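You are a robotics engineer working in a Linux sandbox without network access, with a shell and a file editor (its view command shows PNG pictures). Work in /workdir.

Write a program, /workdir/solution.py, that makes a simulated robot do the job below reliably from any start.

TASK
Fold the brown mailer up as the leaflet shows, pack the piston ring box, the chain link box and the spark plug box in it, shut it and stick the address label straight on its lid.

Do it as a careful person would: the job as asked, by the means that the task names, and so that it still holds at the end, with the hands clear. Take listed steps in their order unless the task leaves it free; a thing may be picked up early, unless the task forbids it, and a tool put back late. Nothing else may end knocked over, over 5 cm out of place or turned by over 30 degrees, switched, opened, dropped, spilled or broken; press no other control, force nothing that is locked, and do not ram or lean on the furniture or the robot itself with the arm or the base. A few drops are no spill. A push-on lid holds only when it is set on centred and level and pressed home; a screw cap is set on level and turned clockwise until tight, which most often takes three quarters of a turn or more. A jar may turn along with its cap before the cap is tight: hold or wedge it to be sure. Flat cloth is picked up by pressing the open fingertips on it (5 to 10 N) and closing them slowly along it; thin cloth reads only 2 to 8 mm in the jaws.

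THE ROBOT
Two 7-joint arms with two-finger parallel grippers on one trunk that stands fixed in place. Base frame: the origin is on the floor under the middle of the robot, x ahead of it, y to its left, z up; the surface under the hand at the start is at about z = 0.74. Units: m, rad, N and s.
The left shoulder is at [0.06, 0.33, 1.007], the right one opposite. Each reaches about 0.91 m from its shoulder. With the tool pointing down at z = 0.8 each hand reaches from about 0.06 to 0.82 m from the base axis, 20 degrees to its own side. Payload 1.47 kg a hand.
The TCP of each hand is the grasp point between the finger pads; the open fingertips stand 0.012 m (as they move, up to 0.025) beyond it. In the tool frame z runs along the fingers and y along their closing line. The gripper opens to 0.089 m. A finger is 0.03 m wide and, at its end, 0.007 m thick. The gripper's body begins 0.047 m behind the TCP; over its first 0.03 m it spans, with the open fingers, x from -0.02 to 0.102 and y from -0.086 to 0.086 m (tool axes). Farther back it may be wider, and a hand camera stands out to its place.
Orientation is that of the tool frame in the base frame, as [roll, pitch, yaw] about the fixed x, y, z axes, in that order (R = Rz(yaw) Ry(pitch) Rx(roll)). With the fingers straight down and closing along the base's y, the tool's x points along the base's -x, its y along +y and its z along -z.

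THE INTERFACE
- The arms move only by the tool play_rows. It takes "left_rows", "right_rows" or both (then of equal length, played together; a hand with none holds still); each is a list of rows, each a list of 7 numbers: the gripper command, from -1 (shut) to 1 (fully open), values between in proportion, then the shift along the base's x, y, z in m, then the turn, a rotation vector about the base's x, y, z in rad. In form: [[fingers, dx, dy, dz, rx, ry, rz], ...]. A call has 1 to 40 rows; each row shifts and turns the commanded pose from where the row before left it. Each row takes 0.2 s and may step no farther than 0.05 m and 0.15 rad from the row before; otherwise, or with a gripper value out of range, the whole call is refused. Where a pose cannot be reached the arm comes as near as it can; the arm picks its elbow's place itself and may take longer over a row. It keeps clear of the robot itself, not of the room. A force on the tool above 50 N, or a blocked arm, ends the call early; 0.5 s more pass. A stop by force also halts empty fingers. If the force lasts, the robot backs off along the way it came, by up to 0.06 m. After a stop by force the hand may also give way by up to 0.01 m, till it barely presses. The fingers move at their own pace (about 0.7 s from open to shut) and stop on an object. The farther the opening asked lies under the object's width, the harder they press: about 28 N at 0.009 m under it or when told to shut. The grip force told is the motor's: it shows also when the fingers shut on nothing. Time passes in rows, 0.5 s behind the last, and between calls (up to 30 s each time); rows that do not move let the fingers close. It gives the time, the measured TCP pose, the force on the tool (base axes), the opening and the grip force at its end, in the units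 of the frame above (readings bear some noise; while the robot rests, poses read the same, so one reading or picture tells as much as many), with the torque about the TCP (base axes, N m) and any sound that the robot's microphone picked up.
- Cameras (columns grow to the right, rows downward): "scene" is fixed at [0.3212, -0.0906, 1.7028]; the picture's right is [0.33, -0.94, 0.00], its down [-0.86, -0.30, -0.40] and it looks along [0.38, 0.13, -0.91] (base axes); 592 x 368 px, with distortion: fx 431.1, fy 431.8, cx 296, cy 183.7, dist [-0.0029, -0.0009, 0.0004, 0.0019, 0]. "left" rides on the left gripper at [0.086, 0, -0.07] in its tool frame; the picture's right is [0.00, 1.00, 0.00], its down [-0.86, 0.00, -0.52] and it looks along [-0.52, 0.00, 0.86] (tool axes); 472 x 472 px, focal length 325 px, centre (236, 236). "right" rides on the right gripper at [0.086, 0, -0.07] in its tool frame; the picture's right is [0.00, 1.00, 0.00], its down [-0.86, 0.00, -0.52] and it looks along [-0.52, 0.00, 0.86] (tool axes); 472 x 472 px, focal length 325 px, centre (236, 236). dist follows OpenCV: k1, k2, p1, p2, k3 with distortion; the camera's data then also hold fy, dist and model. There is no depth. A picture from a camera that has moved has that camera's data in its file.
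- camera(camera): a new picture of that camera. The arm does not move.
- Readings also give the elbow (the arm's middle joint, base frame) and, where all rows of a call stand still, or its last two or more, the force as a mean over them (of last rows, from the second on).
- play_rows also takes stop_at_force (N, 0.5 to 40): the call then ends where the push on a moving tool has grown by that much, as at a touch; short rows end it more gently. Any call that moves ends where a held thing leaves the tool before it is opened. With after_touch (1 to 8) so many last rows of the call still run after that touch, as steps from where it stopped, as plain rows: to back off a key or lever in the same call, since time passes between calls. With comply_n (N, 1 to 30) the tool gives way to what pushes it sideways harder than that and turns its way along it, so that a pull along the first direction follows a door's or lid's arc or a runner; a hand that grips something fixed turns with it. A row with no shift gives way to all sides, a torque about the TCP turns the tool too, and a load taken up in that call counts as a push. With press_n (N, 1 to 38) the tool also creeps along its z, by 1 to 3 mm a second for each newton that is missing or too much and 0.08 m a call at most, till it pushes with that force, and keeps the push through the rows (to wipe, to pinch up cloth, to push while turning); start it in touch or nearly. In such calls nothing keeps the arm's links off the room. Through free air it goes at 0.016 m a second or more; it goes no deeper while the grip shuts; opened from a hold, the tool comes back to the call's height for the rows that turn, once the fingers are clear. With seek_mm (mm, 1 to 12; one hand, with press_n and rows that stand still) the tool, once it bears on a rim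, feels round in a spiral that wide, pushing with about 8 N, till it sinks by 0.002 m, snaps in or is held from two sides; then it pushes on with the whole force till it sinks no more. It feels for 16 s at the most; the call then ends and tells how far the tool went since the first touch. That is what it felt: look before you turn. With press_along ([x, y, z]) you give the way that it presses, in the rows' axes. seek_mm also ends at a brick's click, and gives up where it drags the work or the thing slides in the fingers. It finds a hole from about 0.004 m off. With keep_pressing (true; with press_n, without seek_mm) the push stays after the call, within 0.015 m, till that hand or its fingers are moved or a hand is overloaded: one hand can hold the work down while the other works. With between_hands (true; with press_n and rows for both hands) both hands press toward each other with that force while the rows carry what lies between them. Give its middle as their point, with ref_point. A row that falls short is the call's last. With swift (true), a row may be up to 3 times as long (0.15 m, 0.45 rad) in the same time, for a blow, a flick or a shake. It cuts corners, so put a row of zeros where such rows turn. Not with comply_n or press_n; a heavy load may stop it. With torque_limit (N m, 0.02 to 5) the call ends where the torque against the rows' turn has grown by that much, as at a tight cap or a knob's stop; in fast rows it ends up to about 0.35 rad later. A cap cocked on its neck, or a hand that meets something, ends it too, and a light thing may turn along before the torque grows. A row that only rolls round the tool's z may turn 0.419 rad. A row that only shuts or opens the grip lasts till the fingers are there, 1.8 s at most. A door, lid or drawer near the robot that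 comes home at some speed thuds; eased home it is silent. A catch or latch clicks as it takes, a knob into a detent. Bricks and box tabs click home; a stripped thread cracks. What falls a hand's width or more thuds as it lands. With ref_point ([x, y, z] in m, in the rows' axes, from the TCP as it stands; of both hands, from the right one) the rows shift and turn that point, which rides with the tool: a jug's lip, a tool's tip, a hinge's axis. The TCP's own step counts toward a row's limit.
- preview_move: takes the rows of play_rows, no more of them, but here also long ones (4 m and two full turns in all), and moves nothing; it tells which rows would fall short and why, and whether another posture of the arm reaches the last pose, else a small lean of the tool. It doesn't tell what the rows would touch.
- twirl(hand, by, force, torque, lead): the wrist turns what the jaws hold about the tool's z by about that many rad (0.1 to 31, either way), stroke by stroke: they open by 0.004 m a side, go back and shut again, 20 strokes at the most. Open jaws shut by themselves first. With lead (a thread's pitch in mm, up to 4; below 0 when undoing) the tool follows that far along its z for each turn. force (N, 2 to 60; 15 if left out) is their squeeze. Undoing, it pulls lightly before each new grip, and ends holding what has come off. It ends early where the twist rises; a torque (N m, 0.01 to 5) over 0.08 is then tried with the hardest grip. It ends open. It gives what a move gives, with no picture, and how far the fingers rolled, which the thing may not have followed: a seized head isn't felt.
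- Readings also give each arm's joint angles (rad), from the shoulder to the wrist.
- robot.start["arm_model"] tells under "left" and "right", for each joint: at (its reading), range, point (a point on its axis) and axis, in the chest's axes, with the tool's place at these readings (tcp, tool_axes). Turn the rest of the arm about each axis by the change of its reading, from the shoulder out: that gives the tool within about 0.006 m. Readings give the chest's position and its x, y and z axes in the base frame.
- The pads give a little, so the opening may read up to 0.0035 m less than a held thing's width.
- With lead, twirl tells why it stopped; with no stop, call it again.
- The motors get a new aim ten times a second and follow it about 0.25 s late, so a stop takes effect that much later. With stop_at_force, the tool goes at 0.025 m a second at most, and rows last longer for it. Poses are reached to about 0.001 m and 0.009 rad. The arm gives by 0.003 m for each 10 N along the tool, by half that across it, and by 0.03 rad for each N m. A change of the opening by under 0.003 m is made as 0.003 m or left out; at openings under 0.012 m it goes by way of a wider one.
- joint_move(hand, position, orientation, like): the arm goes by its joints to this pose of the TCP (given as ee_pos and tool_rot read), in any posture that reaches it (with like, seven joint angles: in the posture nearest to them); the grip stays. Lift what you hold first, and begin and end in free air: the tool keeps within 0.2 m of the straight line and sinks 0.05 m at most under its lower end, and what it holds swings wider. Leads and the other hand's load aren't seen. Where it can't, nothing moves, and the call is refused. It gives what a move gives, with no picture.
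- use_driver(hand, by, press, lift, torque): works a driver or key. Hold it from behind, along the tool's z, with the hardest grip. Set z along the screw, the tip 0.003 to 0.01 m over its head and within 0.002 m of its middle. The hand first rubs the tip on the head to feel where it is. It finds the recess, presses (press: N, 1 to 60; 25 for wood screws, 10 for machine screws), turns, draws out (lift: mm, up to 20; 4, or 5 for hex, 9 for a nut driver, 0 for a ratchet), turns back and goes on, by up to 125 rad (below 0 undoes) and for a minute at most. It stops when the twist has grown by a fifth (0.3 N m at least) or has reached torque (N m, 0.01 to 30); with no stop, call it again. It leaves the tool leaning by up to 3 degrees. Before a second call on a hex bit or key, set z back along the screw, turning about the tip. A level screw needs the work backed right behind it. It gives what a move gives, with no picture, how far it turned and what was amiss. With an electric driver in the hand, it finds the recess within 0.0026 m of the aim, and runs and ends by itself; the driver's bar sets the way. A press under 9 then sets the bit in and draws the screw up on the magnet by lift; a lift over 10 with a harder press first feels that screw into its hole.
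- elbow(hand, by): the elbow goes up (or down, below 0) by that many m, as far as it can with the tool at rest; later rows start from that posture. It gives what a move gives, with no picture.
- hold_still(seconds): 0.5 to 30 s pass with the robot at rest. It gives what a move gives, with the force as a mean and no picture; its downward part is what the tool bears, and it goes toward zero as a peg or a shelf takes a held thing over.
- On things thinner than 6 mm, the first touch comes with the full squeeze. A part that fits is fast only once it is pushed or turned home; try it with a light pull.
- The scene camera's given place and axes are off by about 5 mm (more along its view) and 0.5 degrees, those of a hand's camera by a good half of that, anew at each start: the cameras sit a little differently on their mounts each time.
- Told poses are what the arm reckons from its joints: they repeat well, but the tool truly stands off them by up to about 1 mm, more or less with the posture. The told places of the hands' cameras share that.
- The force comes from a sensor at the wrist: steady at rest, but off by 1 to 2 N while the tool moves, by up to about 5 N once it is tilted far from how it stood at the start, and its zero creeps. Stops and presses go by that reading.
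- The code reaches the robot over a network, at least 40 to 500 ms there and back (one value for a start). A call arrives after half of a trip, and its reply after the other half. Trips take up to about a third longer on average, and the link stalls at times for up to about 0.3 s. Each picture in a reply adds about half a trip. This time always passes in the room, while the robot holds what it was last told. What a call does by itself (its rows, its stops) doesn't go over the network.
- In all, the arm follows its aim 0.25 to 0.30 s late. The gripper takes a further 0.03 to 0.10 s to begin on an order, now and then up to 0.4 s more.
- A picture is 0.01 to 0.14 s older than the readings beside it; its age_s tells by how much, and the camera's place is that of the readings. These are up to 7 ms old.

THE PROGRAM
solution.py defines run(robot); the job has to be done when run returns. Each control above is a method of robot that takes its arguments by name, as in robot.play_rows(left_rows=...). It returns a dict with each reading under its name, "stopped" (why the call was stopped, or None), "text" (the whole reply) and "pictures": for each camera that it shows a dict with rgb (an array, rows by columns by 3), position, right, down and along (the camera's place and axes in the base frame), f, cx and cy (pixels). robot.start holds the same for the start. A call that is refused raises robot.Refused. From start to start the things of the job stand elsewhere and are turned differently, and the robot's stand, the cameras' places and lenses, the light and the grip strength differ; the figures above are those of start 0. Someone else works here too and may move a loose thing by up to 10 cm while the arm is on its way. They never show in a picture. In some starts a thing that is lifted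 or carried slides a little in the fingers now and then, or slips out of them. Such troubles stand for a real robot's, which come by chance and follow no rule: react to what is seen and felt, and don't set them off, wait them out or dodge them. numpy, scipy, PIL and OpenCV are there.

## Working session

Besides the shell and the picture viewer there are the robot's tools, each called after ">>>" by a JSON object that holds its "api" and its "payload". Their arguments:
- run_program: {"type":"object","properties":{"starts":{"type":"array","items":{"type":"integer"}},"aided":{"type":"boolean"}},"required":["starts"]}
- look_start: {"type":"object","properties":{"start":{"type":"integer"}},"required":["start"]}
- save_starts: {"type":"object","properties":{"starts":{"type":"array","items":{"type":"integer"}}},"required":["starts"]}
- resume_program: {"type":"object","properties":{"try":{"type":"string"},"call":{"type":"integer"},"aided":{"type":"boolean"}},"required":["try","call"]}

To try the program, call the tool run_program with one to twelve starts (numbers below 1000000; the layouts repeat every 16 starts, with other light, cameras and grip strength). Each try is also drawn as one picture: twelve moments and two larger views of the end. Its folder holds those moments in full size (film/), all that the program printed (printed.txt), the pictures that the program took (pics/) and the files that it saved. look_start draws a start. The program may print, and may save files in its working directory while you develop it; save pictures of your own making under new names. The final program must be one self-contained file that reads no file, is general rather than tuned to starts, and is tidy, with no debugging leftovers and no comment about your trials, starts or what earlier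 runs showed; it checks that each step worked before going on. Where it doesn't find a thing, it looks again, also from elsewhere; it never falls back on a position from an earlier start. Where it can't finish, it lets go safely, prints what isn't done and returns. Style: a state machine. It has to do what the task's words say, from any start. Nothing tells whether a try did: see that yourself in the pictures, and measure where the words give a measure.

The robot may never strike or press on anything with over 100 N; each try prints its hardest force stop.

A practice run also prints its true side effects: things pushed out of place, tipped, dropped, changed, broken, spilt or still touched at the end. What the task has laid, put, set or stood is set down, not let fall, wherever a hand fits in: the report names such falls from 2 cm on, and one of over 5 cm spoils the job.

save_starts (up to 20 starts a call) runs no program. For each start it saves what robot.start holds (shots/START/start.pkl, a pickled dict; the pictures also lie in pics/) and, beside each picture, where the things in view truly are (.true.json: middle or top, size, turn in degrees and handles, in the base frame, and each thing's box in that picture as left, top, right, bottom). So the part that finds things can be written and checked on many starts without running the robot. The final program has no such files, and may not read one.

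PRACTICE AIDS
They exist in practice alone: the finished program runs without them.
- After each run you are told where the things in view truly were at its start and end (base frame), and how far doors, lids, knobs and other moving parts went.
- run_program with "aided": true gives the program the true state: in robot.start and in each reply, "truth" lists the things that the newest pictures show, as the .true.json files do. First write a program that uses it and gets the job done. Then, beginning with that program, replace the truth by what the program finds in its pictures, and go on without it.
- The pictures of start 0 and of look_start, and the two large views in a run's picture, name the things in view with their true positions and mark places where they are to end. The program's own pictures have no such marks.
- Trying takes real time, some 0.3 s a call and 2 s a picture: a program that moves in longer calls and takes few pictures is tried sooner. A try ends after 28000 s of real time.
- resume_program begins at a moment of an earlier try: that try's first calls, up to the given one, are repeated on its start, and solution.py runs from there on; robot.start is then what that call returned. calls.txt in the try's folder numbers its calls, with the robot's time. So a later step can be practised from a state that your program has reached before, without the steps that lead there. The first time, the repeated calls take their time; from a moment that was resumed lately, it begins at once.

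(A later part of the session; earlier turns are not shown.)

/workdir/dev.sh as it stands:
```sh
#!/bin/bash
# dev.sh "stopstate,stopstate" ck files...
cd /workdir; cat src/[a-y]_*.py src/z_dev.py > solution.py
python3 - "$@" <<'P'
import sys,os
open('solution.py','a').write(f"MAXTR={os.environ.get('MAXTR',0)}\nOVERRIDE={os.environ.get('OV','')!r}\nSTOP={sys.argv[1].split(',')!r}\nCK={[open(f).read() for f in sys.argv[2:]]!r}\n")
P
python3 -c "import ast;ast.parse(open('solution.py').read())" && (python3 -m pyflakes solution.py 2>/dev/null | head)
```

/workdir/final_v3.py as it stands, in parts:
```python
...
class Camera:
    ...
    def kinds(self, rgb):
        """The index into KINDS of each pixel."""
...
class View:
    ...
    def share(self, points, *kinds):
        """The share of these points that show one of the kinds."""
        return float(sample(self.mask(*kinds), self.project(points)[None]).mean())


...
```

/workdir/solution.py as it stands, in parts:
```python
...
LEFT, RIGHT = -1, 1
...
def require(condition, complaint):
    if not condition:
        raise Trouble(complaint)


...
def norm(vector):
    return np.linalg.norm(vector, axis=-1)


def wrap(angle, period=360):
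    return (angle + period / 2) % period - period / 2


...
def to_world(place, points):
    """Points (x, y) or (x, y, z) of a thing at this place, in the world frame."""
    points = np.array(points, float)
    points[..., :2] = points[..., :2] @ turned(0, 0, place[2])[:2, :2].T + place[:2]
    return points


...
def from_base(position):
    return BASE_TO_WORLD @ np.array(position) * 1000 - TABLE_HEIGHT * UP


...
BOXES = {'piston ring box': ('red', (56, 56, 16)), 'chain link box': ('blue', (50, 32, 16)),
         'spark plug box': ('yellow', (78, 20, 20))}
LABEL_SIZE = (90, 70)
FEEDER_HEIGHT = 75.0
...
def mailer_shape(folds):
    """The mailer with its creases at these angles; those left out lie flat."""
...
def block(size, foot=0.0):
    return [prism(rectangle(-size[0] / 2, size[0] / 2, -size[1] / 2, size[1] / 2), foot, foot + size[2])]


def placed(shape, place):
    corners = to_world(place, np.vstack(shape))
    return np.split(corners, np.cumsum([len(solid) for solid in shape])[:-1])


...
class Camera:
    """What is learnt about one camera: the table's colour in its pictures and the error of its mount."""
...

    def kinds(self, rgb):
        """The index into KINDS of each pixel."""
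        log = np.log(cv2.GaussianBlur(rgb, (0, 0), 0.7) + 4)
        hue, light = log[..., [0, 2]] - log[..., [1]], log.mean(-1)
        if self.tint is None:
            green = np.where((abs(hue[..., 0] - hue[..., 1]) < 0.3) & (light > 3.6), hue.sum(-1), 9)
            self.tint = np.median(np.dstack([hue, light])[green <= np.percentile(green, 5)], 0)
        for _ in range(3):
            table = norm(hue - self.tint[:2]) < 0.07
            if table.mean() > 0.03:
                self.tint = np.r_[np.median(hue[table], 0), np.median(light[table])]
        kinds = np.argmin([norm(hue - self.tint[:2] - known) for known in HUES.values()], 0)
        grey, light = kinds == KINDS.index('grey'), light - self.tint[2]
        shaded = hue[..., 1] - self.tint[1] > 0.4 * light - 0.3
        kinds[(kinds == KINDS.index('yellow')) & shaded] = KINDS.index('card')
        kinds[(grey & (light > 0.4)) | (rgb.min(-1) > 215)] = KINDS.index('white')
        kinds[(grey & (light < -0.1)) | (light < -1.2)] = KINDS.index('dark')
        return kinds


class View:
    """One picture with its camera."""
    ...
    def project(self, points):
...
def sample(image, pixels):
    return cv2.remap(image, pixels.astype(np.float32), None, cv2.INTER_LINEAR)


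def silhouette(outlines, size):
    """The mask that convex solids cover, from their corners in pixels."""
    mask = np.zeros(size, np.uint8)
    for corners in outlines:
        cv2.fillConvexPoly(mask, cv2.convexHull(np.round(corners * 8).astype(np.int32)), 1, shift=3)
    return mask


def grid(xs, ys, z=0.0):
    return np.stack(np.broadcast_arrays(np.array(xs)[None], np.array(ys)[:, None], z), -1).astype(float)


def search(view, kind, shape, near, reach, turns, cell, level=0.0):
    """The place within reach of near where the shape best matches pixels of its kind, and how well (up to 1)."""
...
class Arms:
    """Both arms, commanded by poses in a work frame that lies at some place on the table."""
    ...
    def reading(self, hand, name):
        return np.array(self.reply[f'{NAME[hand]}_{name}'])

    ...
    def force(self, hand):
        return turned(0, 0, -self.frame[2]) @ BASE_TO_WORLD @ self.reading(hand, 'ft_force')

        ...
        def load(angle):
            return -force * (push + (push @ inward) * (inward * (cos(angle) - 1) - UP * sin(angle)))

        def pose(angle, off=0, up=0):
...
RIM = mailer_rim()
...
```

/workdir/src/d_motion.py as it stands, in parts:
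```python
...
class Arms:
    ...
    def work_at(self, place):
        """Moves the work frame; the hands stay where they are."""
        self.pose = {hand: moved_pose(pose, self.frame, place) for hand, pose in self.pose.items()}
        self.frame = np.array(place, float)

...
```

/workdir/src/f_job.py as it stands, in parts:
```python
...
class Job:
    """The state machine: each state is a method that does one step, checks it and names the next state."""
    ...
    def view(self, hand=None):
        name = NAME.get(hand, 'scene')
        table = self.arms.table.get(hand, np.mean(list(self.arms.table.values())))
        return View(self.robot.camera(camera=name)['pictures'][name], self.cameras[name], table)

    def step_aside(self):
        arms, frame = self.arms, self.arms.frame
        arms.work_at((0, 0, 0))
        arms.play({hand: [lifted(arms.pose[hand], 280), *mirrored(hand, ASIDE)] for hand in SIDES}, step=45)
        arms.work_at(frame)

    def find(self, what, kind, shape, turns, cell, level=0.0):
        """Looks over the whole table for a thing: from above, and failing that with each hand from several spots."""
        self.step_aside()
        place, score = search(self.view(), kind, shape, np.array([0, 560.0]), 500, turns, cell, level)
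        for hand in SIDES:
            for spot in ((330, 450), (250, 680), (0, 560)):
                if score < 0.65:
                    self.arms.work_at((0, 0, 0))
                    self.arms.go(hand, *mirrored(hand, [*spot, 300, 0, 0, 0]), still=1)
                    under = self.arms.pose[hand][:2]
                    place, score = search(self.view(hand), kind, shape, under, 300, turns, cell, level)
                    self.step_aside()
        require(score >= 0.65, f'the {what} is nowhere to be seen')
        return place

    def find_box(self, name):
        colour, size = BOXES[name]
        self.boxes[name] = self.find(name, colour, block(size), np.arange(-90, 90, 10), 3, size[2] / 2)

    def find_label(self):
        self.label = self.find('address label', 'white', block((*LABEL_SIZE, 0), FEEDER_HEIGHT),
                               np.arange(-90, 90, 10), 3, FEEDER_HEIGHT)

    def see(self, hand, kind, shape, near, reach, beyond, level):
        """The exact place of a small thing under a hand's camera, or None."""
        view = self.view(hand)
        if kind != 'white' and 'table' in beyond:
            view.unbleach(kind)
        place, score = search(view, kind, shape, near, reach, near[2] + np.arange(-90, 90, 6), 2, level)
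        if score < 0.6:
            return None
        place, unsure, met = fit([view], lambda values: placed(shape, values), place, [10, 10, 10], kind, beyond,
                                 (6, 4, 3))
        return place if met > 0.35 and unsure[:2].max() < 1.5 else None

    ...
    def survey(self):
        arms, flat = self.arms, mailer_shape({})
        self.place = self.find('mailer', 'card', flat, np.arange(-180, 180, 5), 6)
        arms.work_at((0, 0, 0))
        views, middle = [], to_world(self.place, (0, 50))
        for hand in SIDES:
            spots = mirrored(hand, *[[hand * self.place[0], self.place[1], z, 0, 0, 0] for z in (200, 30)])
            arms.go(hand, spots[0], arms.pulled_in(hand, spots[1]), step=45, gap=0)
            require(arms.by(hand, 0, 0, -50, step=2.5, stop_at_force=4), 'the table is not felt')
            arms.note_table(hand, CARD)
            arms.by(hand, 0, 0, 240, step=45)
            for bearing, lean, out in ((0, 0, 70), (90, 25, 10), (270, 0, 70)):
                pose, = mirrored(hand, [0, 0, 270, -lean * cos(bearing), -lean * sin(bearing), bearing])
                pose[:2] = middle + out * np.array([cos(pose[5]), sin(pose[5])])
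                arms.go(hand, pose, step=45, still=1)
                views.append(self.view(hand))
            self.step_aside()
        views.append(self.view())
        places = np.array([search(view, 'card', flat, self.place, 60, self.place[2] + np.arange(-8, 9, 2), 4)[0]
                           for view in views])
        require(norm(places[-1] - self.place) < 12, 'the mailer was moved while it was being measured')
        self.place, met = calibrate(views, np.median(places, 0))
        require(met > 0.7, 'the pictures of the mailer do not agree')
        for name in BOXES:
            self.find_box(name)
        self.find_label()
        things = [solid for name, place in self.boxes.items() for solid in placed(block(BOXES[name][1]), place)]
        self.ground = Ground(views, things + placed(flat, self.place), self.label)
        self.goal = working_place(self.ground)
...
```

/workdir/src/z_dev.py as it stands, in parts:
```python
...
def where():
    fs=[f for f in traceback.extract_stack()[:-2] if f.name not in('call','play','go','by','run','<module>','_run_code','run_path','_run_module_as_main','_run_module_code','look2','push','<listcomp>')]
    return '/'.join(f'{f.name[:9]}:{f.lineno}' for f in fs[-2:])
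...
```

```bash
cd /workdir; python3 -c "
import json;d=json.load(open('shots/143/pics/000_scene.true.json'));print(type(d), (d if isinstance(d,list) else list(d.items()))[:1])"; nproc
cat > col.py <<'E'
"""col.py: the true hues of things in every saved start, against the tint that Camera estimates."""
import pickle,json,glob,os,sys
from solution import *
np.set_printoptions(precision=2,suppress=True,linewidth=200)
def truth(s):
    T={}
    for c in('left','right','scene'):
        d=json.load(open(f'shots/{s}/pics/000_{c}.true.json'))
        for t in (d if isinstance(d,list) else d['things']): T[t['name']]=t
    return T
def tplace(t): return np.r_[from_base(t['centre'])[:2],wrap(t['yaw']+90)]
def starts(): return sorted(int(os.path.basename(d)) for d in glob.glob('shots/*'))
LAY={}
for s in starts():
    for k,t in truth(s).items(): LAY.setdefault(s%16,{})[k]=t
def pics(s): return pickle.load(open(f'shots/{s}/start.pkl','rb'))['pictures']
def loghue(rgb):
    log=np.log(cv2.GaussianBlur(np.asarray(rgb,np.float32),(0,0),.7)+4); return np.dstack([log[...,[0,2]]-log[...,[1]],log.mean(-1)])
def at(v,H,pts):
    p=v.project(pts); ok=((p>2)&(p<np.array(H.shape[1::-1])-3)).all(1); return sample(H,p[ok][None])[0] if ok.sum() else np.zeros((0,3))
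if __name__=='__main__':
  R=[]
  for s in starts():
    m=tplace(LAY[s%16]['brown mailer']); v=View(pics(s)['scene'],Camera(),0); H=loghue(v.rgb)
    ring=at(v,H,to_world(m,np.c_[(RIM-[0,60])*1.15+[0,60],np.zeros(len(RIM))])); ring=ring[ring[:,2]>3.3]; g=ring[:,0]+.5*ring[:,1]; tab=np.median(ring[g<=np.percentile(g,55)],0)
    card=np.median(at(v,H,to_world(m,grid(np.arange(-70,71,10),np.arange(-100,250,10),3).reshape(-1,3))),0)
    R.append(np.r_[s,tab,card-tab,norm(v.camera.tint[:2]-tab[:2])])
  R=np.array(R); print('table r,b,light; card rel; err'); print(np.percentile(R[:,1:],[0,5,50,95,100],axis=0)); print(R[R[:,-1]>0.05])
E
python3 col.py
```

```text
<class 'dict'> [('time_s', 0.0)]
2
table r,b,light; card rel; err
[[-0.22 -0.39  4.17  0.22 -0.16  0.2   0.  ]
 [-0.2  -0.28  4.27  0.38 -0.15  0.25  0.  ]
 [-0.14 -0.22  4.43  0.4  -0.14  0.31  0.01]
 [-0.08 -0.15  4.67  0.41 -0.13  0.38  0.02]
 [ 0.1  -0.13  4.86  0.42  0.13  0.79  0.31]]
[[ 143.      0.1    -0.39    4.27    0.4    -0.14    0.35    0.31]
 [1016.     -0.09   -0.29    4.86    0.38   -0.13    0.35    0.08]
 [1079.     -0.18   -0.15    4.69    0.38   -0.14    0.28    0.05]]
```

```bash
cd /workdir && python3 - <<'E'
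import glob
p=[f for f in glob.glob('src/*.py') if 'def kinds' in open(f).read()][0]; s=open(p).read(); print(p)
old="green = np.where((abs(hue[..., 0] - hue[..., 1]) < 0.3) & (light > 3.6), hue.sum(-1), 9)"
new="green = np.where(light > 3.6, hue @ [1, 0.5], 9)"
assert s.count(old)==1; open(p,'w').write(s.replace(old,new))
E
cat src/[a-y]_*.py > solution.py && python3 col.py | tail -3
cat > col2.py <<'E'
"""col2.py: find mailer, boxes and label in the first clear scene picture of each run start, with made-up casts."""
from col import *
from multiprocessing import Pool
def pic(f):
    d=json.load(open(f[:-3]+'json')); d['rgb']=cv2.imread(f)[...,::-1]; return d
GAINS={'as is':(1,1,1),'warm':(1.27,1,.83),'cold':(.8,1,1.25),'green':(.88,1.05,.88),'magenta':(1.1,.92,1.1),'dim':(.62,.62,.62),'bright':(1.35,1.35,1.35)}
def things(s):
    yield 'brown mailer','card',mailer_shape({}),np.arange(-180,180,5),6,0
    for n,(c,z) in BOXES.items(): yield n,c,block(z),np.arange(-90,90,10),3,z[2]/2
    yield 'address label','white',block((*LABEL_SIZE,0),FEEDER_HEIGHT),np.arange(-90,90,10),3,FEEDER_HEIGHT
def one(a):
    s,f,g=a; cv2.setNumThreads(1); d=pic(f); d['rgb']=np.clip(d['rgb']*np.array(GAINS[g]),0,255); v=View(d,Camera(),0); out=[]
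    for n,k,sh,t,c,l in things(s):
        p,sc=search(v,k,sh,np.array([0,560.]),500,t,c,l); out.append((sc,norm(p[:2]-tplace(LAY[s%16][n])[:2])))
    return s,g,np.array(out)
if __name__=='__main__':
    F={}
    for d in sorted(glob.glob('runs/*_start*'),key=os.path.getmtime):
        if os.path.exists(d+'/pics/003_scene.png') and os.path.exists(d+'/solution.py') and 'def step_aside' in open(d+'/solution.py').read(): F[int(d.split('start')[1])]=d+'/pics/003_scene.png'
    print(len(F))
    for g in sys.argv[1:] or GAINS:
        R=Pool(2).map(one,[(s,f,g) for s,f in F.items() if g=='as is' or s!=143]); A=np.array([r[2] for r in R])
        print(g,'min score',A[...,0].min(0),'low:',[(r[0],i) for r in R for i in range(5) if r[2][i,0]<.65][:12],'WRONG:',[(r[0],i,round(r[2][i,1])) for r in R for i in range(5) if r[2][i,0]>=.65 and r[2][i,1]>25],flush=True)
E
time python3 col2.py
```

```text
src/c_vision.py
 [-0.08 -0.15  4.67  0.41 -0.13  0.38  0.02]
 [ 0.1  -0.13  4.86  0.42  0.13  0.79  0.08]]
[[1016.     -0.09   -0.29    4.86    0.38   -0.13    0.35    0.08]]
55
as is min score [0.82 0.77 0.86 0.71 0.53] low: [(20, 4)] WRONG: [(8, 1, 30), (8, 2, 28), (8, 3, 27)]
warm min score [0.82 0.77 0.86 0.71 0.53] low: [(3, 4), (10, 4), (14, 4), (20, 4), (26, 4), (21, 4), (111, 4), (113, 4), (122, 4), (120, 4)] WRONG: [(8, 1, 30), (8, 2, 28), (8, 3, 27), (131, 4, 681)]
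cold min score [0.82 0.78 0.86 0.71 0.53] low: [(20, 4)] WRONG: [(8, 1, 30), (8, 2, 28), (8, 3, 27)]
green min score [0.82 0.77 0.86 0.7  0.54] low: [(20, 4)] WRONG: [(8, 1, 30), (8, 2, 28), (8, 3, 27)]
magenta min score [0.82 0.78 0.86 0.71 0.52] low: [(20, 4)] WRONG: [(8, 1, 30), (8, 2, 28), (8, 3, 27)]
dim min score [0.82 0.77 0.87 0.71 0.55] low: [(20, 4)] WRONG: [(8, 1, 30), (8, 2, 28), (8, 3, 27)]
bright min score [0.82 0.78 0.87 0.71 0.54] low: [(20, 4)] WRONG: [(8, 1, 30), (8, 2, 28), (8, 3, 27)]
real	1m43.087s
user	3m10.874s
sys	0m6.709s
```

```bash
cd /workdir; cat > col3.py <<'E'
from col2 import *
import final_v3 as old
def one3(s):
    cv2.setNumThreads(1); v=View(pics(s)['scene'],Camera(),0); out=[]
    for n,k,sh,t,c,l in things(s):
        p,sc=search(v,k,sh,np.array([0,560.]),500,t,c,l); tp=tplace(LAY[s%16][n]); H=loghue(v.rgb)
        out.append((sc,norm(p[:2]-tp[:2]),v.share(to_world(tp,grid(np.arange(-20,21,5),np.arange(-8,9,4),l).reshape(-1,3)),'dark')))
    return s,np.array(out)
if __name__=='__main__':
    R=Pool(2).map(one3,starts())
    for i in range(5):
        print(i,'low',[(s,round(a[i,0],2),round(a[i,1])) for s,a in R if a[i,0]<.68][:40],'WRONG',[(s,round(a[i,0],2),round(a[i,1])) for s,a in R if a[i,0]>=.65 and a[i,1]>35])
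    worst=[]
    for d in glob.glob('runs/1[01][0-9]_start*')+glob.glob('runs/9[0-9]_start*'):
        for c in('left','right'):
            for f in sorted(glob.glob(d+f'/pics/0[0-3][0-9]_{c}.png'))[1:3]:
                a,b=Camera(),old.Camera(); rgb=cv2.imread(f)[...,::-1].astype(np.float32); a.kinds(rgb); b.kinds(rgb); worst.append((round(norm(a.tint[:2]-b.tint[:2]),3),f))
    print(len(worst),sorted(worst)[-4:])
E
python3 col3.py
```

```text
0 low [(2, np.float64(0.67), 21), (6, np.float64(0.64), 15), (1005, np.float64(0.64), 5), (1028, np.float64(0.66), 15), (1037, np.float64(0.64), 7), (1042, np.float64(0.57), 10), (1053, np.float64(0.66), 7), (1058, np.float64(0.59), 5), (1081, np.float64(0.62), 17), (1085, np.float64(0.57), 12)] WRONG []
1 low [(12, np.float64(0.65), 11), (1000, np.float64(0.55), 19), (1005, np.float64(0.54), 8), (1032, np.float64(0.61), 12), (1035, np.float64(0.54), 14), (1053, np.float64(0.62), 8), (1069, np.float64(0.63), 5), (1086, np.float64(0.68), 10), (1092, np.float64(0.59), 9)] WRONG []
2 low [(1, np.float64(0.62), 4), (1013, np.float64(0.52), 9), (1026, np.float64(0.61), 14), (1027, np.float64(0.46), 560), (1056, np.float64(0.45), 4), (1090, np.float64(0.61), 7), (1091, np.float64(0.54), 5), (1092, np.float64(0.6), 19)] WRONG []
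3 low [(7, np.float64(0.56), 5), (1005, np.float64(0.56), 14), (1010, np.float64(0.42), 14), (1013, np.float64(0.58), 9), (1021, np.float64(0.66), 8), (1041, np.float64(0.66), 7), (1047, np.float64(0.49), 9), (1053, np.float64(0.29), 416), (1057, np.float64(0.41), 46), (1061, np.float64(0.57), 4), (1069, np.float64(0.48), 2), (1084, np.float64(0.55), 3), (1094, np.float64(0.33), 17)] WRONG []
4 low [(4, np.float64(0.65), 6), (5, np.float64(0.53), 634), (6, np.float64(0.65), 17), (10, np.float64(0.68), 9), (11, np.float64(0.52), 722), (12, np.float64(0.63), 16), (13, np.float64(0.65), 9), (14, np.float64(0.58), 523), (1002, np.float64(0.67), 15), (1005, np.float64(0.54), 514), (1009, np.float64(0.67), 7), (1010, np.float64(0.54), 529), (1018, np.float64(0.54), 145), (1026, np.float64(0.63), 16), (1028, np.float64(0.65), 758), (1029, np.float64(0.58), 429), (1042, np.float64(0.61), 599), (1043, np.float64(0.53), 548), (1050, np.float64(0.57), 626), (1053, np.float64(0.55), 526), (1058, np.float64(0.59), 511), (1066, np.float64(0.62), 20), (1067, np.float64(0.54), 710), (1069, np.float64(0.61), 431), (1073, np.float64(0.54), 139), (1074, np.float64(0.64), 554), (1082, np.float64(0.55), 225), (1091, np.float64(0.59), 645), (1098, np.float64(0.54), 647)] WRONG [(2, np.float64(0.69), 655), (1038, np.float64(0.69), 696), (1076, np.float64(0.69), 693), (1090, np.float64(0.68), 673)]
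176 [(np.float32(0.0), 'runs/116_start143/pics/005_left.png'), (np.float32(0.0), 'runs/116_start143/pics/014_left.png'), (np.float32(0.0), 'runs/116_start143/pics/029_right.png'), (np.float32(0.0), 'runs/116_start143/pics/032_right.png')]
```

```bash
cd /workdir && cat > col4.py <<'E'
from col2 import *
def one4(a):
    s,f=a; cv2.setNumThreads(1); v=View(pic(f) if f else pics(s)['scene'],Camera(),0); n,k,sh,t,c,l=list(things(s))[4]; tp=tplace(LAY[s%16][n])
    _,true=search(v,k,sh,tp,40,t,c,l)
    m=silhouette([v.project(placed(block((150,130,0),75),tp)[0])],v.kinds.shape); v.kinds[m>0]=0
    p,sc=search(v,k,sh,np.array([0,560.]),500,t,c,l); return s,true,sc,*p[:2]
if __name__=='__main__':
    F={}
    for d in sorted(glob.glob('runs/*_start*'),key=os.path.getmtime):
        if os.path.exists(d+'/pics/003_scene.png') and os.path.exists(d+'/solution.py') and 'def step_aside' in open(d+'/solution.py').read(): F[int(d.split('start')[1])]=d+'/pics/003_scene.png'
    R=np.array(Pool(2).map(one4,list(F.items())+[(s,None) for s in starts()])); A=R[:len(F)]
    print('true scores, arms aside',np.sort(A[:,1])[:14],np.median(A[:,1])); print(A[np.argsort(A[:,1]-A[:,2])][:5]); print('false'); print(R[np.argsort(-R[:,2])][:14])
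    print('labels',np.array([tplace(LAY[i]['address label'])[:2] for i in range(16)]).round().T)
E
python3 col4.py
```

```text
true scores, arms aside [0.38 0.9  0.9  0.9  0.9  0.9  0.9  0.9  0.91 0.91 0.91 0.91 0.91 0.91] 0.9222574234008789
[[  20.      0.38    0.53  204.    197.  ]
 [ 131.      0.93    0.7  -348.    233.  ]
 [  12.      0.91    0.65  312.    212.  ]
 [ 114.      0.92    0.63 -138.    200.  ]
 [  15.      0.93    0.63   81.    377.  ]]
false
[[1010.      0.45    0.73  297.    485.  ]
 [1054.      0.91    0.73 -138.    236.  ]
 [1024.      0.93    0.71 -450.    656.  ]
 [ 131.      0.93    0.7  -348.    233.  ]
 [1076.      0.32    0.69 -369.    479.  ]
 [1031.      0.93    0.69 -462.    482.  ]
 [1007.      0.91    0.69 -462.    665.  ]
 [   2.      0.51    0.69 -195.    203.  ]
 [1038.      0.44    0.69 -456.    494.  ]
 [1090.      0.33    0.68 -204.    185.  ]
 [1057.      0.91    0.68 -255.    536.  ]
 [1015.      0.93    0.67  267.     71.  ]
 [1091.      0.47    0.66  165.    524.  ]
 [1032.      0.9     0.66    0.    365.  ]]
labels [[266. 346. 335. 201. 320. 332. 373. 225. 228. 214. 377. 333. 335. 281. 234. 323.]
 [711. 594. 588. 636. 555. 577. 746. 692. 713. 660. 534. 642. 699. 638. 582. 693.]]
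```

```bash
cd /workdir && cat > s20.py <<'E'
from col2 import *
d=sorted(glob.glob('runs/*_start20'),key=os.path.getmtime); print(d); d=[x for x in d if os.path.exists(x+'/pics/003_scene.png')][-1]
n,k,sh,t,c,l=list(things(20))[4]; tp=tplace(LAY[4][n]); cams={c:Camera() for c in('scene','left','right')}; ims=[]
for f in sorted(glob.glob(d+'/pics/0[0-6]*.png')):
    cn=f[:-4].split('_')[-1]; v=View(pic(f),cams[cn],0); px=v.project(np.r_[tp[:2],75][None])[0]
    if cn!='left' and (px>20).all() and (px<np.array(v.kinds.shape[::-1])-20).all():
        print(f[-14:],search(v,k,sh,tp,60,t,c,l))
        if cn=='scene' and len(ims)<3: ims.append(cv2.resize(cv2.getRectSubPix(cv2.imread(f),(80,80),tuple(px)),(200,200)))
cv2.imwrite('tmp/a.png',np.hstack(ims))
E
python3 s20.py; sed -n 70,175p runs/116_start134/calls.txt | sed 's/ s play_rows/p/;s/ s camera/c/' | tr '\n' ';'
```

```text
['runs/101_start20']
/000_right.png (array([314., 552., -10.]), 0.7009098529815674)
/000_scene.png (array([314., 561., -10.]), 0.923906683921814)
/003_scene.png (array([293., 573.,  80.]), 0.38403475284576416)
/034_scene.png (array([311., 558., -10.]), 0.36283934116363525)
/036_scene.png (array([311., 558., -10.]), 0.3613061010837555)
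/038_scene.png (array([311., 558., -10.]), 0.3620307445526123)
/044_scene.png (array([311., 558., -10.]), 0.36223843693733215)
/050_scene.png (array([311., 558., -10.]), 0.3611476719379425)
/064_right.png (array([323., 552., -10.]), 0.9159938097000122)
70 152.6p;71 152.7c;72 152.9c;73 156.1p;74 157.3p;75 158.3p;76 160.7p;77 160.8c;78 161.0c;79 164.5p;80 166.7p;81 167.9p;82 169.5p;83 170.6p;84 171.6p;85 172.6p;86 172.7c;87 172.9c;88 174.8p;89 176.2p;90 177.3p;91 179.7p;92 179.8c;93 180.0c;94 182.8p;95 182.9c;96 184.8p;97 186.0p;98 188.2p;99 189.4p;100 190.4p;101 191.5p;102 191.6c;103 201.3p;104 202.3p;105 203.5p;106 205.5p;107 207.2p;108 208.4p;109 211.0p;110 211.8p;111 213.4p;112 215.1p;113 216.1p;114 217.5p;115 221.7p;116 223.7p;117 224.6p;118 226.1p;119 229.7p;120 239.0p;121 239.0c;122 240.2p;123 240.3c;124 241.5p;125 241.5c;126 245.3p;127 246.5p;128 246.6c;129 246.8c;130 248.5p;131 248.6c;132 249.0c;133 250.5p;134 253.9p;135 253.9c;136 255.7p;137 256.9p;138 259.2p;139 260.4p;140 261.6p;141 262.6p;142 263.6p;143 263.7c;144 273.7p;145 274.5p;146 275.9p;147 277.1p;148 279.5p;149 280.7p;150 283.4p;151 284.2p;152 285.8p;153 287.4p;154 288.5p;155 289.9p;156 293.3p;157 295.3p;158 296.3p;159 297.8p;160 301.5p;161 302.5 s joint_move;162 310.9p;163 311.0c;164 312.2p;165 312.3c;166 313.5p;167 313.6c;168 317.2p;169 319.4 s joint_move;170 320.6p;171 320.7c;172 320.9c;173 323.4p;174 323.5c;175 323.7c;
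```

View /workdir/tmp/a.png

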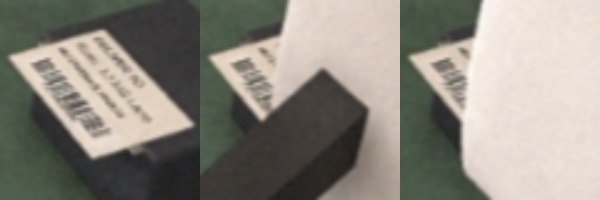

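```bash
cd /workdir && python3 - <<'E'
p='src/f_job.py'; s=open(p).read()
for old,new in [
("""        self.step_aside()
        place, score = search(self.view(), kind, shape, np.array([0, 560.0]), 500, turns, cell, level)
""","""        self.step_aside()
        enough = 0.8 if kind == 'white' else 0.65
        place, score = search(self.view(), kind, shape, np.array([0, 560.0]), 500, turns, cell, level)
"""),
("((330, 450), (250, 680), (0, 560)):\n                if score < 0.65:","((380, 450), (380, 680), (100, 560)):\n                if score < enough:"),
("under = self.arms.pose[hand][:2]\n                    place, score = search(self.view(hand), kind, shape, under, 300,","in_view = self.arms.pose[hand][:2] - (100 * hand, 0)\n                    place, score = search(self.view(hand), kind, shape, in_view, 300,"),
("require(score >= 0.65, f'the {what}","require(score >= enough, f'the {what}")]:
    assert s.count(old)==1,old; s=s.replace(old,new)
open(p,'w').write(s)
E
cat src/[a-y]_*.py > solution.py && cat >> solution.py <<'E'

def run(robot):
    _s = search; log = []
    def s2(view, *a):
        p, sc = _s(view, *a)
        if view.kinds.shape[0] != 472: return p, 0
        log.append(f'{sc:.2f}'); return p, sc
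    globals()['search'] = s2
    j = Job(robot)
    for name, f in [('mailer', lambda: j.find('mailer', 'card', mailer_shape({}), np.arange(-180, 180, 5), 6)), ('label', lambda: j.find_label() or j.label)] + [(n, lambda n=n: j.find_box(n) or j.boxes[n]) for n in BOXES]:
        try: p = f(); print(name, round(p[1]), round(-p[0]), *log)
        except Trouble as t: print(t, *log)
        log.clear()
E
```

```text
(no output)
```

>>> {"api": "run_program", "payload": {"starts": [134,128], "aided": true}}

```text
start 134: the program ran to its end; ended at 102 s after 46 calls; force stops 0; side effects: none; picture: runs/122_start134/film.png
truly, at the start (base frame, m): brown mailer middle [0.583, -0.064, 0.741], turned -56.0 degrees; piston ring box middle [0.78, 0.231, 0.748], turned 53.0 degrees; brown mailer inside top [0.586, -0.062, 0.743], turned -56.0 degrees; chain link box middle [0.65, 0.247, 0.748], turned 176.0 degrees; spark plug box middle [0.55, 0.238, 0.75], turned -31.0 degrees; address label middle [0.746, -0.373, 0.815], turned -63.0 degrees; brown mailer front wall middle [0.512, -0.111, 0.741], turned to 0.0 degrees (shut 90.0, open 0.0); brown mailer left front ear middle [0.451, -0.018, 0.741], turned to -0.0 degrees (shut 90.0, open 0.0); brown mailer right front ear middle [0.575, -0.203, 0.741], turned to -0.0 degrees (shut 90.0, open 0.0); brown mailer left outer wall middle [0.515, 0.038, 0.741], turned to -0.0 degrees (shut 90.0, open 0.0); brown mailer right outer wall middle [0.651, -0.165, 0.741], turned to -0.0 degrees (shut 90.0, open 0.0); brown mailer left wall top middle [0.495, 0.067, 0.741], turned to 0.0 degrees (shut 90.0, open 0.0); brown mailer right wall top middle [0.671, -0.194, 0.741], turned to 0.0 degrees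 (shut 90.0, open 0.0); brown mailer left inner wall middle [0.476, 0.095, 0.741], turned to 0.0 degrees (shut 90.0, open 0.0); brown mailer back wall middle [0.654, -0.016, 0.741], turned to -0.0 degrees (shut 90.0, open 0.0); brown mailer right inner wall middle [0.69, -0.223, 0.741], turned to 0.0 degrees (shut 90.0, open 0.0)
truly, at the end (base frame, m): brown mailer middle [0.583, -0.064, 0.741], turned -56.0 degrees; piston ring box middle [0.78, 0.231, 0.748], turned 53.0 degrees; brown mailer inside top [0.586, -0.062, 0.743], turned -56.0 degrees; chain link box middle [0.65, 0.247, 0.748], turned 176.0 degrees; spark plug box middle [0.55, 0.238, 0.75], turned -31.0 degrees; address label middle [0.746, -0.373, 0.815], turned -63.0 degrees; new camshaft middle [0.53, 0.576, 0.768], turned -90.0 degrees; dowel block middle [0.53, 0.657, 0.749], turned -90.0 degrees; new cylinder barrel middle [0.54, 0.428, 0.778], turned -90.0 degrees
truly, parts that move: brown mailer front wall turns from 90 (shut) to 0 (open) degrees: 0 at the start, 0 to 0 on the way, 0 at the end; brown mailer left front ear turns from 90 (shut) to 0 (open) degrees: -0 at the start, -0 to -0 on the way, -0 at the end; brown mailer right front ear turns from 90 (shut) to 0 (open) degrees: -0 at the start, -0 to -0 on the way, -0 at the end; brown mailer left outer wall turns from 90 (shut) to 0 (open) degrees: -0 at the start, -0 to -0 on the way, -0 at the end; brown mailer right outer wall turns from 90 (shut) to 0 (open) degrees: -0 at the start, -0 to -0 on the way, -0 at the end; brown mailer left wall top turns from 90 (shut) to 0 (open) degrees: 0 at the start, 0 to 0 on the way, 0 at the end; brown mailer right wall top turns from 90 (shut) to 0 (open) degrees: 0 at the start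, 0 to 0 on the way, 0 at the end; brown mailer left inner wall turns from 90 (shut) to 0 (open) degrees: 0 at the start, 0 to 0 on the way, 0 at the end
mailer 584 -72 0.47 0.54 0.88
label 744 -370 0.55 0.61 0.54 0.45 0.93
piston ring box 780 226 0.28 0.88
chain link box 651 244 0.89
spark plug box 549 232 0.88

start 128: the program ran to its end; ended at 84 s after 37 calls; force stops 0; side effects: none; picture: runs/122_start128/film.png
truly, at the start (base frame, m): brown mailer middle [0.573, 0.088, 0.741], turned -115.0 degrees; piston ring box middle [0.814, 0.246, 0.748], turned -128.0 degrees; brown mailer inside top [0.576, 0.086, 0.743], turned -115.0 degrees; chain link box middle [0.562, 0.331, 0.748], turned 168.0 degrees; spark plug box middle [0.79, 0.338, 0.75], turned 3.0 degrees; address label middle [0.71, -0.266, 0.815], turned -100.0 degrees; brown mailer left front ear middle [0.543, 0.224, 0.741], turned to -0.0 degrees (shut 90.0, open 0.0); new cylinder barrel middle [0.54, 0.478, 0.778], turned -90.0 degrees; brown mailer left wall top middle [0.639, 0.23, 0.741], turned to 0.0 degrees (shut 90.0, open 0.0); brown mailer left outer wall middle [0.624, 0.199, 0.741], turned to -0.0 degrees (shut 90.0, open 0.0); brown mailer front wall middle [0.495, 0.123, 0.741], turned to 0.0 degrees (shut 90.0, open 0.0); brown mailer left inner wall middle [0.653, 0.261, 0.741], turned to 0.0 degrees (shut 90.0, open 0.0); brown mailer right inner wall middle [0.492, -0.086, 0.741], turned to 0.0 degrees (shut 90.0, open 0.0); brown mailer right wall top middle [0.506, -0.055, 0.741], turned to 0.0 degrees (shut 90.0, open 0.0); brown mailer right front ear middle [0.45, 0.022, 0.741], turned to -0.0 degrees (shut 90.0, open 0.0); brown mailer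 right outer wall middle [0.521, -0.024, 0.741], turned to -0.0 degrees (shut 90.0, open 0.0)
truly, at the end (base frame, m): brown mailer middle [0.573, 0.088, 0.741], turned -115.0 degrees; piston ring box middle [0.814, 0.246, 0.748], turned -128.0 degrees; brown mailer inside top [0.576, 0.086, 0.743], turned -115.0 degrees; chain link box middle [0.562, 0.331, 0.748], turned 168.0 degrees; spark plug box middle [0.79, 0.338, 0.75], turned 3.0 degrees; address label middle [0.71, -0.266, 0.815], turned -100.0 degrees; new camshaft middle [0.53, 0.626, 0.768], turned -90.0 degrees; new cylinder barrel middle [0.54, 0.478, 0.778], turned -90.0 degrees; dowel block middle [0.53, 0.707, 0.749], turned -90.0 degrees
truly, parts that move: brown mailer left front ear turns from 90 (shut) to 0 (open) degrees: -0 at the start, -0 to -0 on the way, -0 at the end; brown mailer left wall top turns from 90 (shut) to 0 (open) degrees: 0 at the start, 0 to 0 on the way, 0 at the end; brown mailer left outer wall turns from 90 (shut) to 0 (open) degrees: -0 at the start, -0 to -0 on the way, -0 at the end; brown mailer front wall turns from 90 (shut) to 0 (open) degrees: 0 at the start, 0 to 0 on the way, 0 at the end; brown mailer left inner wall turns from 90 (shut) to 0 (open) degrees: 0 at the start, 0 to 0 on the way, 0 at the end; brown mailer right inner wall turns from 90 (shut) to 0 (open) degrees: 0 at the start, 0 to 0 on the way, 0 at the end; brown mailer right wall top turns from 90 (shut) to 0 (open) degrees: 0 at the start, 0 to 0 on the way, 0 at the end; brown mailer right front ear turns from 90 (shut) to 0 (open) degrees: -0 at the start, -0 to -0 on the way, -0 at the end
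mailer 576 82 0.76
label 713 -273 0.52 0.64 0.94
piston ring box 816 244 0.28 0.88
chain link box 564 331 0.83
spark plug box 792 334 0.25 0.80
```

```bash
cd /workdir && python3 - <<'E'
p='src/f_job.py'; s=open(p).read()
for old,new in [
("""        arms, flat = self.arms, mailer_shape({})
        self.place = self.find('mailer', 'card', flat, np.arange(-180, 180, 5), 6)
        arms.work_at((0, 0, 0))
        views, middle = [], to_world(self.place, (0, 50))
""","""        arms, flat = self.arms, mailer_shape({})

        def seen_in(view):
            return search(view, 'card', flat, self.place, 60, self.place[2] + np.arange(-8, 9, 2), 4)[0]

        self.place = self.find('mailer', 'card', flat, np.arange(-180, 180, 5), 6)
        arms.work_at((0, 0, 0))
        views, before, middle = [], seen_in(self.view()), to_world(self.place, (0, 50))
"""),
("""        places = np.array([search(view, 'card', flat, self.place, 60, self.place[2] + np.arange(-8, 9, 2), 4)[0]
                           for view in views])
        require(norm(places[-1] - self.place) < 12,""","""        places = [seen_in(view) for view in views]
        require(norm(places[-1] - before) < 12,""")]:
    assert s.count(old)==1,old; s=s.replace(old,new)
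open(p,'w').write(s)
E
MAXTR=4 ./dev.sh back_wall
```

```text
(no output)
```

>>> {"api": "run_program", "payload": {"starts": [134], "aided": true}}

```text
start 134: the program ran to its end; ended at 248 s after 120 calls; force stops 0; side effects: none; picture: runs/123_start134/film.png
truly, at the start (base frame, m): brown mailer middle [0.583, -0.064, 0.741], turned -56.0 degrees; piston ring box middle [0.78, 0.231, 0.748], turned 53.0 degrees; brown mailer inside top [0.586, -0.062, 0.743], turned -56.0 degrees; chain link box middle [0.65, 0.247, 0.748], turned 176.0 degrees; spark plug box middle [0.55, 0.238, 0.75], turned -31.0 degrees; address label middle [0.746, -0.373, 0.815], turned -63.0 degrees; brown mailer front wall middle [0.512, -0.111, 0.741], turned to 0.0 degrees (shut 90.0, open 0.0); brown mailer left front ear middle [0.451, -0.018, 0.741], turned to -0.0 degrees (shut 90.0, open 0.0); brown mailer right front ear middle [0.575, -0.203, 0.741], turned to -0.0 degrees (shut 90.0, open 0.0); brown mailer left outer wall middle [0.515, 0.038, 0.741], turned to -0.0 degrees (shut 90.0, open 0.0); brown mailer right outer wall middle [0.651, -0.165, 0.741], turned to -0.0 degrees (shut 90.0, open 0.0); brown mailer left wall top middle [0.495, 0.067, 0.741], turned to 0.0 degrees (shut 90.0, open 0.0); brown mailer right wall top middle [0.671, -0.194, 0.741], turned to 0.0 degrees (shut 90.0, open 0.0); brown mailer left inner wall middle [0.476, 0.095, 0.741], turned to 0.0 degrees (shut 90.0, open 0.0); brown mailer back wall middle [0.654, -0.016, 0.741], turned to -0.0 degrees (shut 90.0, open 0.0); brown mailer right inner wall middle [0.69, -0.223, 0.741], turned to 0.0 degrees (shut 90.0, open 0.0)
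truly, at the end (base frame, m): brown mailer middle [0.497, -0.006, 0.741], turned -87.0 degrees; piston ring box middle [0.78, 0.231, 0.748], turned 53.0 degrees; brown mailer inside top [0.501, -0.005, 0.743], turned -87.0 degrees; chain link box middle [0.65, 0.247, 0.748], turned 176.0 degrees; spark plug box middle [0.544, 0.259, 0.75], turned -45.0 degrees; address label middle [0.746, -0.373, 0.815], turned -63.0 degrees; brown mailer right front ear middle [0.441, -0.119, 0.771], turned to -18.1 degrees (shut 90.0, open 0.0); brown mailer left front ear middle [0.43, 0.101, 0.771], turned to -18.1 degrees (shut 90.0, open 0.0); brown mailer right inner wall middle [0.507, -0.197, 0.742], turned to 0.1 degrees (shut 90.0, open 0.0); brown mailer right wall top middle [0.505, -0.163, 0.742], turned to -0.1 degrees (shut 90.0, open 0.0); brown mailer left inner wall middle [0.488, 0.186, 0.742], turned to -0.0 degrees (shut 90.0, open 0.0); brown mailer left wall top middle [0.489, 0.152, 0.742], turned to -0.0 degrees (shut 90.0, open 0.0); brown mailer right outer wall middle [0.503, -0.128, 0.742], turned to 0.0 degrees (shut 90.0, open 0.0); brown mailer left outer wall middle [0.491, 0.117, 0.742], turned to 0.0 degrees (shut 90.0, open 0.0); brown mailer right back ear middle [0.587, -0.113, 0.742], turned to 0.1 degrees (shut 90.0, open 0.0); brown mailer left back ear middle [0.576, 0.11, 0.742], turned to 0.1 degrees (shut 90.0, open 0.0)
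truly, parts that move: brown mailer front wall turns from 90 (shut) to 0 (open) degrees: 0 at the start, -3.1 to 149.3 on the way, 88.6 at the end; brown mailer left front ear turns from 90 (shut) to 0 (open) degrees: -0 at the start, -37.8 to -0 on the way, -18.1 at the end; brown mailer right front ear turns from 90 (shut) to 0 (open) degrees: -0 at the start, -37.8 to 0.3 on the way, -18.1 at the end; brown mailer left outer wall turns from 90 (shut) to 0 (open) degrees: -0 at the start, -0 to -0 on the way, 0 at the end; brown mailer right outer wall turns from 90 (shut) to 0 (open) degrees: -0 at the start, -0 to -0 on the way, 0 at the end; brown mailer left wall top turns from 90 (shut) to 0 (open) degrees: 0 at the start, 0 to 0 on the way, -0 at the end; brown mailer right wall top turns from 90 (shut) to 0 (open) degrees: 0 at the start, -0.3 to 0 on the way, -0.1 at the end; brown mailer left inner wall turns from 90 (shut) to 0 (open) degrees: 0 at the start, 0 to 0 on the way, -0 at the end
END; back_wall; 120
```

```bash
cd /workdir && grep -a "goal" runs/123_start134/trace.txt | tail -1; grep -a " pry\|front_wal" runs/123_start134/trace.txt | sed -E 's/ t[0-9]+ [^ ]+ / /' | cut -c1-130 | head -14; cat src/[a-y]_*.py > solution.py && cat >> solution.py <<'E'

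def run(robot):
    a = Arms(robot); T = {t['name']: t for t in robot.start['truth']}; m = T['brown mailer']
    a.work_at(np.r_[from_base(m['centre'])[:2], wrap(m['yaw'] + 90)]); np.set_printoptions(precision=1, suppress=True)
    print(a.frame, 'L', a.pose[LEFT], a.force(LEFT), 'R', a.pose[RIGHT], a.force(RIGHT), T['brown mailer front wall']['now'], a.reading(RIGHT, 'joint angles'))
E
```

```text
goal [  0. 495.   0.] edge 445.0 -0.1 -0.5 -231 779 -40 -246 650 80 -260 545 45
STATE front_wall 80 1
81 L[20 36 130|-0 0 0|g0.0] R[172 3 250|-0 -0 0|g0.0] M 1 0 -0 0   
93 L[19 33 9|0 5 31|g0.0] R[74 -128 118|0 -0 0|g0.0] M 1 -0 -1 0   
94 L[19 33 9|1 6 30|g0.0] R[40 -138 91|-0 -0 0|g0.0] M 1 -0 -1 0   
95 L[19 33 9|1 5 31|g0.0] R[39 -140 15|-0 -0 0|g0.0] M 1 -0 -1 0   
96 L[19 33 9|1 5 31|g0.0] R[40 -140 5|-0 -0 0|g0.0] M 1 -0 -1 0   
97 L[19 33 9|1 5 31|g0.0] R[40 -140 -2|-0 -0 0|g0.0] M 1 -0 -1 0   
98 L[19 33 9|0 5 31|g0.0] R[40 -140 -5|-0 -0 0|g0.0] M 1 -0 -1 0   
99 L[19 33 9|1 6 31|g0.0] R[40 -132 -2|-2 -12 1|g0.0] M 1 -0 0 0   
100 L[19 33 9|1 6 31|g0.0] R[40 -132 -3|-1 -14 1|g0.0] M 1 -0 0 0 FR=-3   
101 L[19 33 9|1 6 31|g0.0] R[40 -131 10|-1 -12 -1|g0.0] M 1 1 0 0 FR=9   
102 L[19 34 9|1 7 30|g0.0] R[41 -127 22|-1 -12 -0|g0.0] M 1 1 0 0 FR=20   
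103 L[19 34 9|1 7 30|g0.0] R[41 -115 42|1 -13 6|g0.0] M 1 1 0 0 FR=43   
104 L[19 34 9|1 7 30|g0.0] R[40 -101 53|2 -10 10|g0.0] M 1 1 0 0 FR=60   
```

>>> {"api": "resume_program", "payload": {"try": "116_start134", "call": 109, "aided": true}}

```text
start 134: the program ran to its end; ended at 211 s after 0 calls; force stops 0; side effects: parcel is still touched; parcel front is still touched; picture: runs/124_start134/film.png
truly, at the start (base frame, m): brown mailer middle [0.583, -0.064, 0.741], turned -56.0 degrees; piston ring box middle [0.78, 0.231, 0.748], turned 53.0 degrees; brown mailer inside top [0.586, -0.062, 0.743], turned -56.0 degrees; chain link box middle [0.65, 0.247, 0.748], turned 176.0 degrees; spark plug box middle [0.55, 0.238, 0.75], turned -31.0 degrees; address label middle [0.746, -0.373, 0.815], turned -63.0 degrees; brown mailer front wall middle [0.512, -0.111, 0.741], turned to 0.0 degrees (shut 90.0, open 0.0); brown mailer left front ear middle [0.451, -0.018, 0.741], turned to -0.0 degrees (shut 90.0, open 0.0); brown mailer right front ear middle [0.575, -0.203, 0.741], turned to -0.0 degrees (shut 90.0, open 0.0); brown mailer left outer wall middle [0.515, 0.038, 0.741], turned to -0.0 degrees (shut 90.0, open 0.0); brown mailer right outer wall middle [0.651, -0.165, 0.741], turned to -0.0 degrees (shut 90.0, open 0.0); brown mailer left wall top middle [0.495, 0.067, 0.741], turned to 0.0 degrees (shut 90.0, open 0.0); brown mailer right wall top middle [0.671, -0.194, 0.741], turned to 0.0 degrees (shut 90.0, open 0.0); brown mailer left inner wall middle [0.476, 0.095, 0.741], turned to 0.0 degrees (shut 90.0, open 0.0); brown mailer back wall middle [0.654, -0.016, 0.741], turned to -0.0 degrees (shut 90.0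, open 0.0); brown mailer right inner wall middle [0.69, -0.223, 0.741], turned to 0.0 degrees (shut 90.0, open 0.0)
truly, at the end (base frame, m): brown mailer middle [0.497, -0.005, 0.741], turned -88.0 degrees; piston ring box middle [0.78, 0.231, 0.748], turned 53.0 degrees; brown mailer inside top [0.501, -0.005, 0.743], turned -88.0 degrees; chain link box middle [0.65, 0.247, 0.748], turned 176.0 degrees; spark plug box middle [0.545, 0.259, 0.75], turned -45.0 degrees; address label middle [0.746, -0.373, 0.815], turned -63.0 degrees; brown mailer back wall middle [0.583, -0.002, 0.741], turned to 0.0 degrees (shut 90.0, open 0.0); brown mailer front wall middle [0.412, -0.008, 0.741], turned to -1.3 degrees (shut 90.0, open 0.0); brown mailer right front ear middle [0.417, -0.119, 0.741], turned to 0.0 degrees (shut 90.0, open 0.0); brown mailer right back ear middle [0.585, -0.113, 0.742], turned to 0.0 degrees (shut 90.0, open 0.0); brown mailer right outer wall middle [0.501, -0.127, 0.742], turned to 0.0 degrees (shut 90.0, open 0.0); brown mailer lid middle [0.666, 0.0, 0.742], turned to 0.0 degrees (shut 90.0, open 0.0); brown mailer left outer wall middle [0.493, 0.118, 0.742], turned to 0.0 degrees (shut 90.0, open 0.0); brown mailer right wall top middle [0.502, -0.162, 0.742], turned to -0.1 degrees (shut 90.0, open 0.0); brown mailer left front ear middle [0.41, 0.104, 0.741], turned to 0.0 degrees (shut 90.0, open 0.0); brown mailer right lid wing middle [0.67, -0.102, 0.742], turned to 0.0 degrees (shut 90.0, open 0.0)
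truly, parts that move: brown mailer front wall turns from 90 (shut) to 0 (open) degrees: 0 at the start, -1.3 to 0.3 on the way, -1.3 at the end; brown mailer left front ear turns from 90 (shut) to 0 (open) degrees: -0 at the start, -0 to -0 on the way, 0 at the end; brown mailer right front ear turns from 90 (shut) to 0 (open) degrees: -0 at the start, -0 to -0 on the way, 0 at the end; brown mailer left outer wall turns from 90 (shut) to 0 (open) degrees: -0 at the start, -0 to -0 on the way, 0 at the end; brown mailer right outer wall turns from 90 (shut) to 0 (open) degrees: -0 at the start, -0 to -0 on the way, 0 at the end; brown mailer left wall top turns from 90 (shut) to 0 (open) degrees: 0 at the start, 0 to 0 on the way, 0 at the end; brown mailer right wall top turns from 90 (shut) to 0 (open) degrees: 0 at the start, -0.2 to 0 on the way, -0.1 at the end; brown mailer left inner wall turns from 90 (shut) to 0 (open) degrees: 0 at the start, 0 to 0 on the way, -0 at the end
[  5. 497.   2.] L [ 18.   33.7   8.7 -25.5   8.2 179.8] [-1.7  3.3 31.7] R [  40.4 -132.    -1.7   -0.2    0.9  270.2] [ -0.4 -12.6   0.7] -1.3 [ 1.   0.2 -0.2  2.4  0.1  0.5 -2.6]
```

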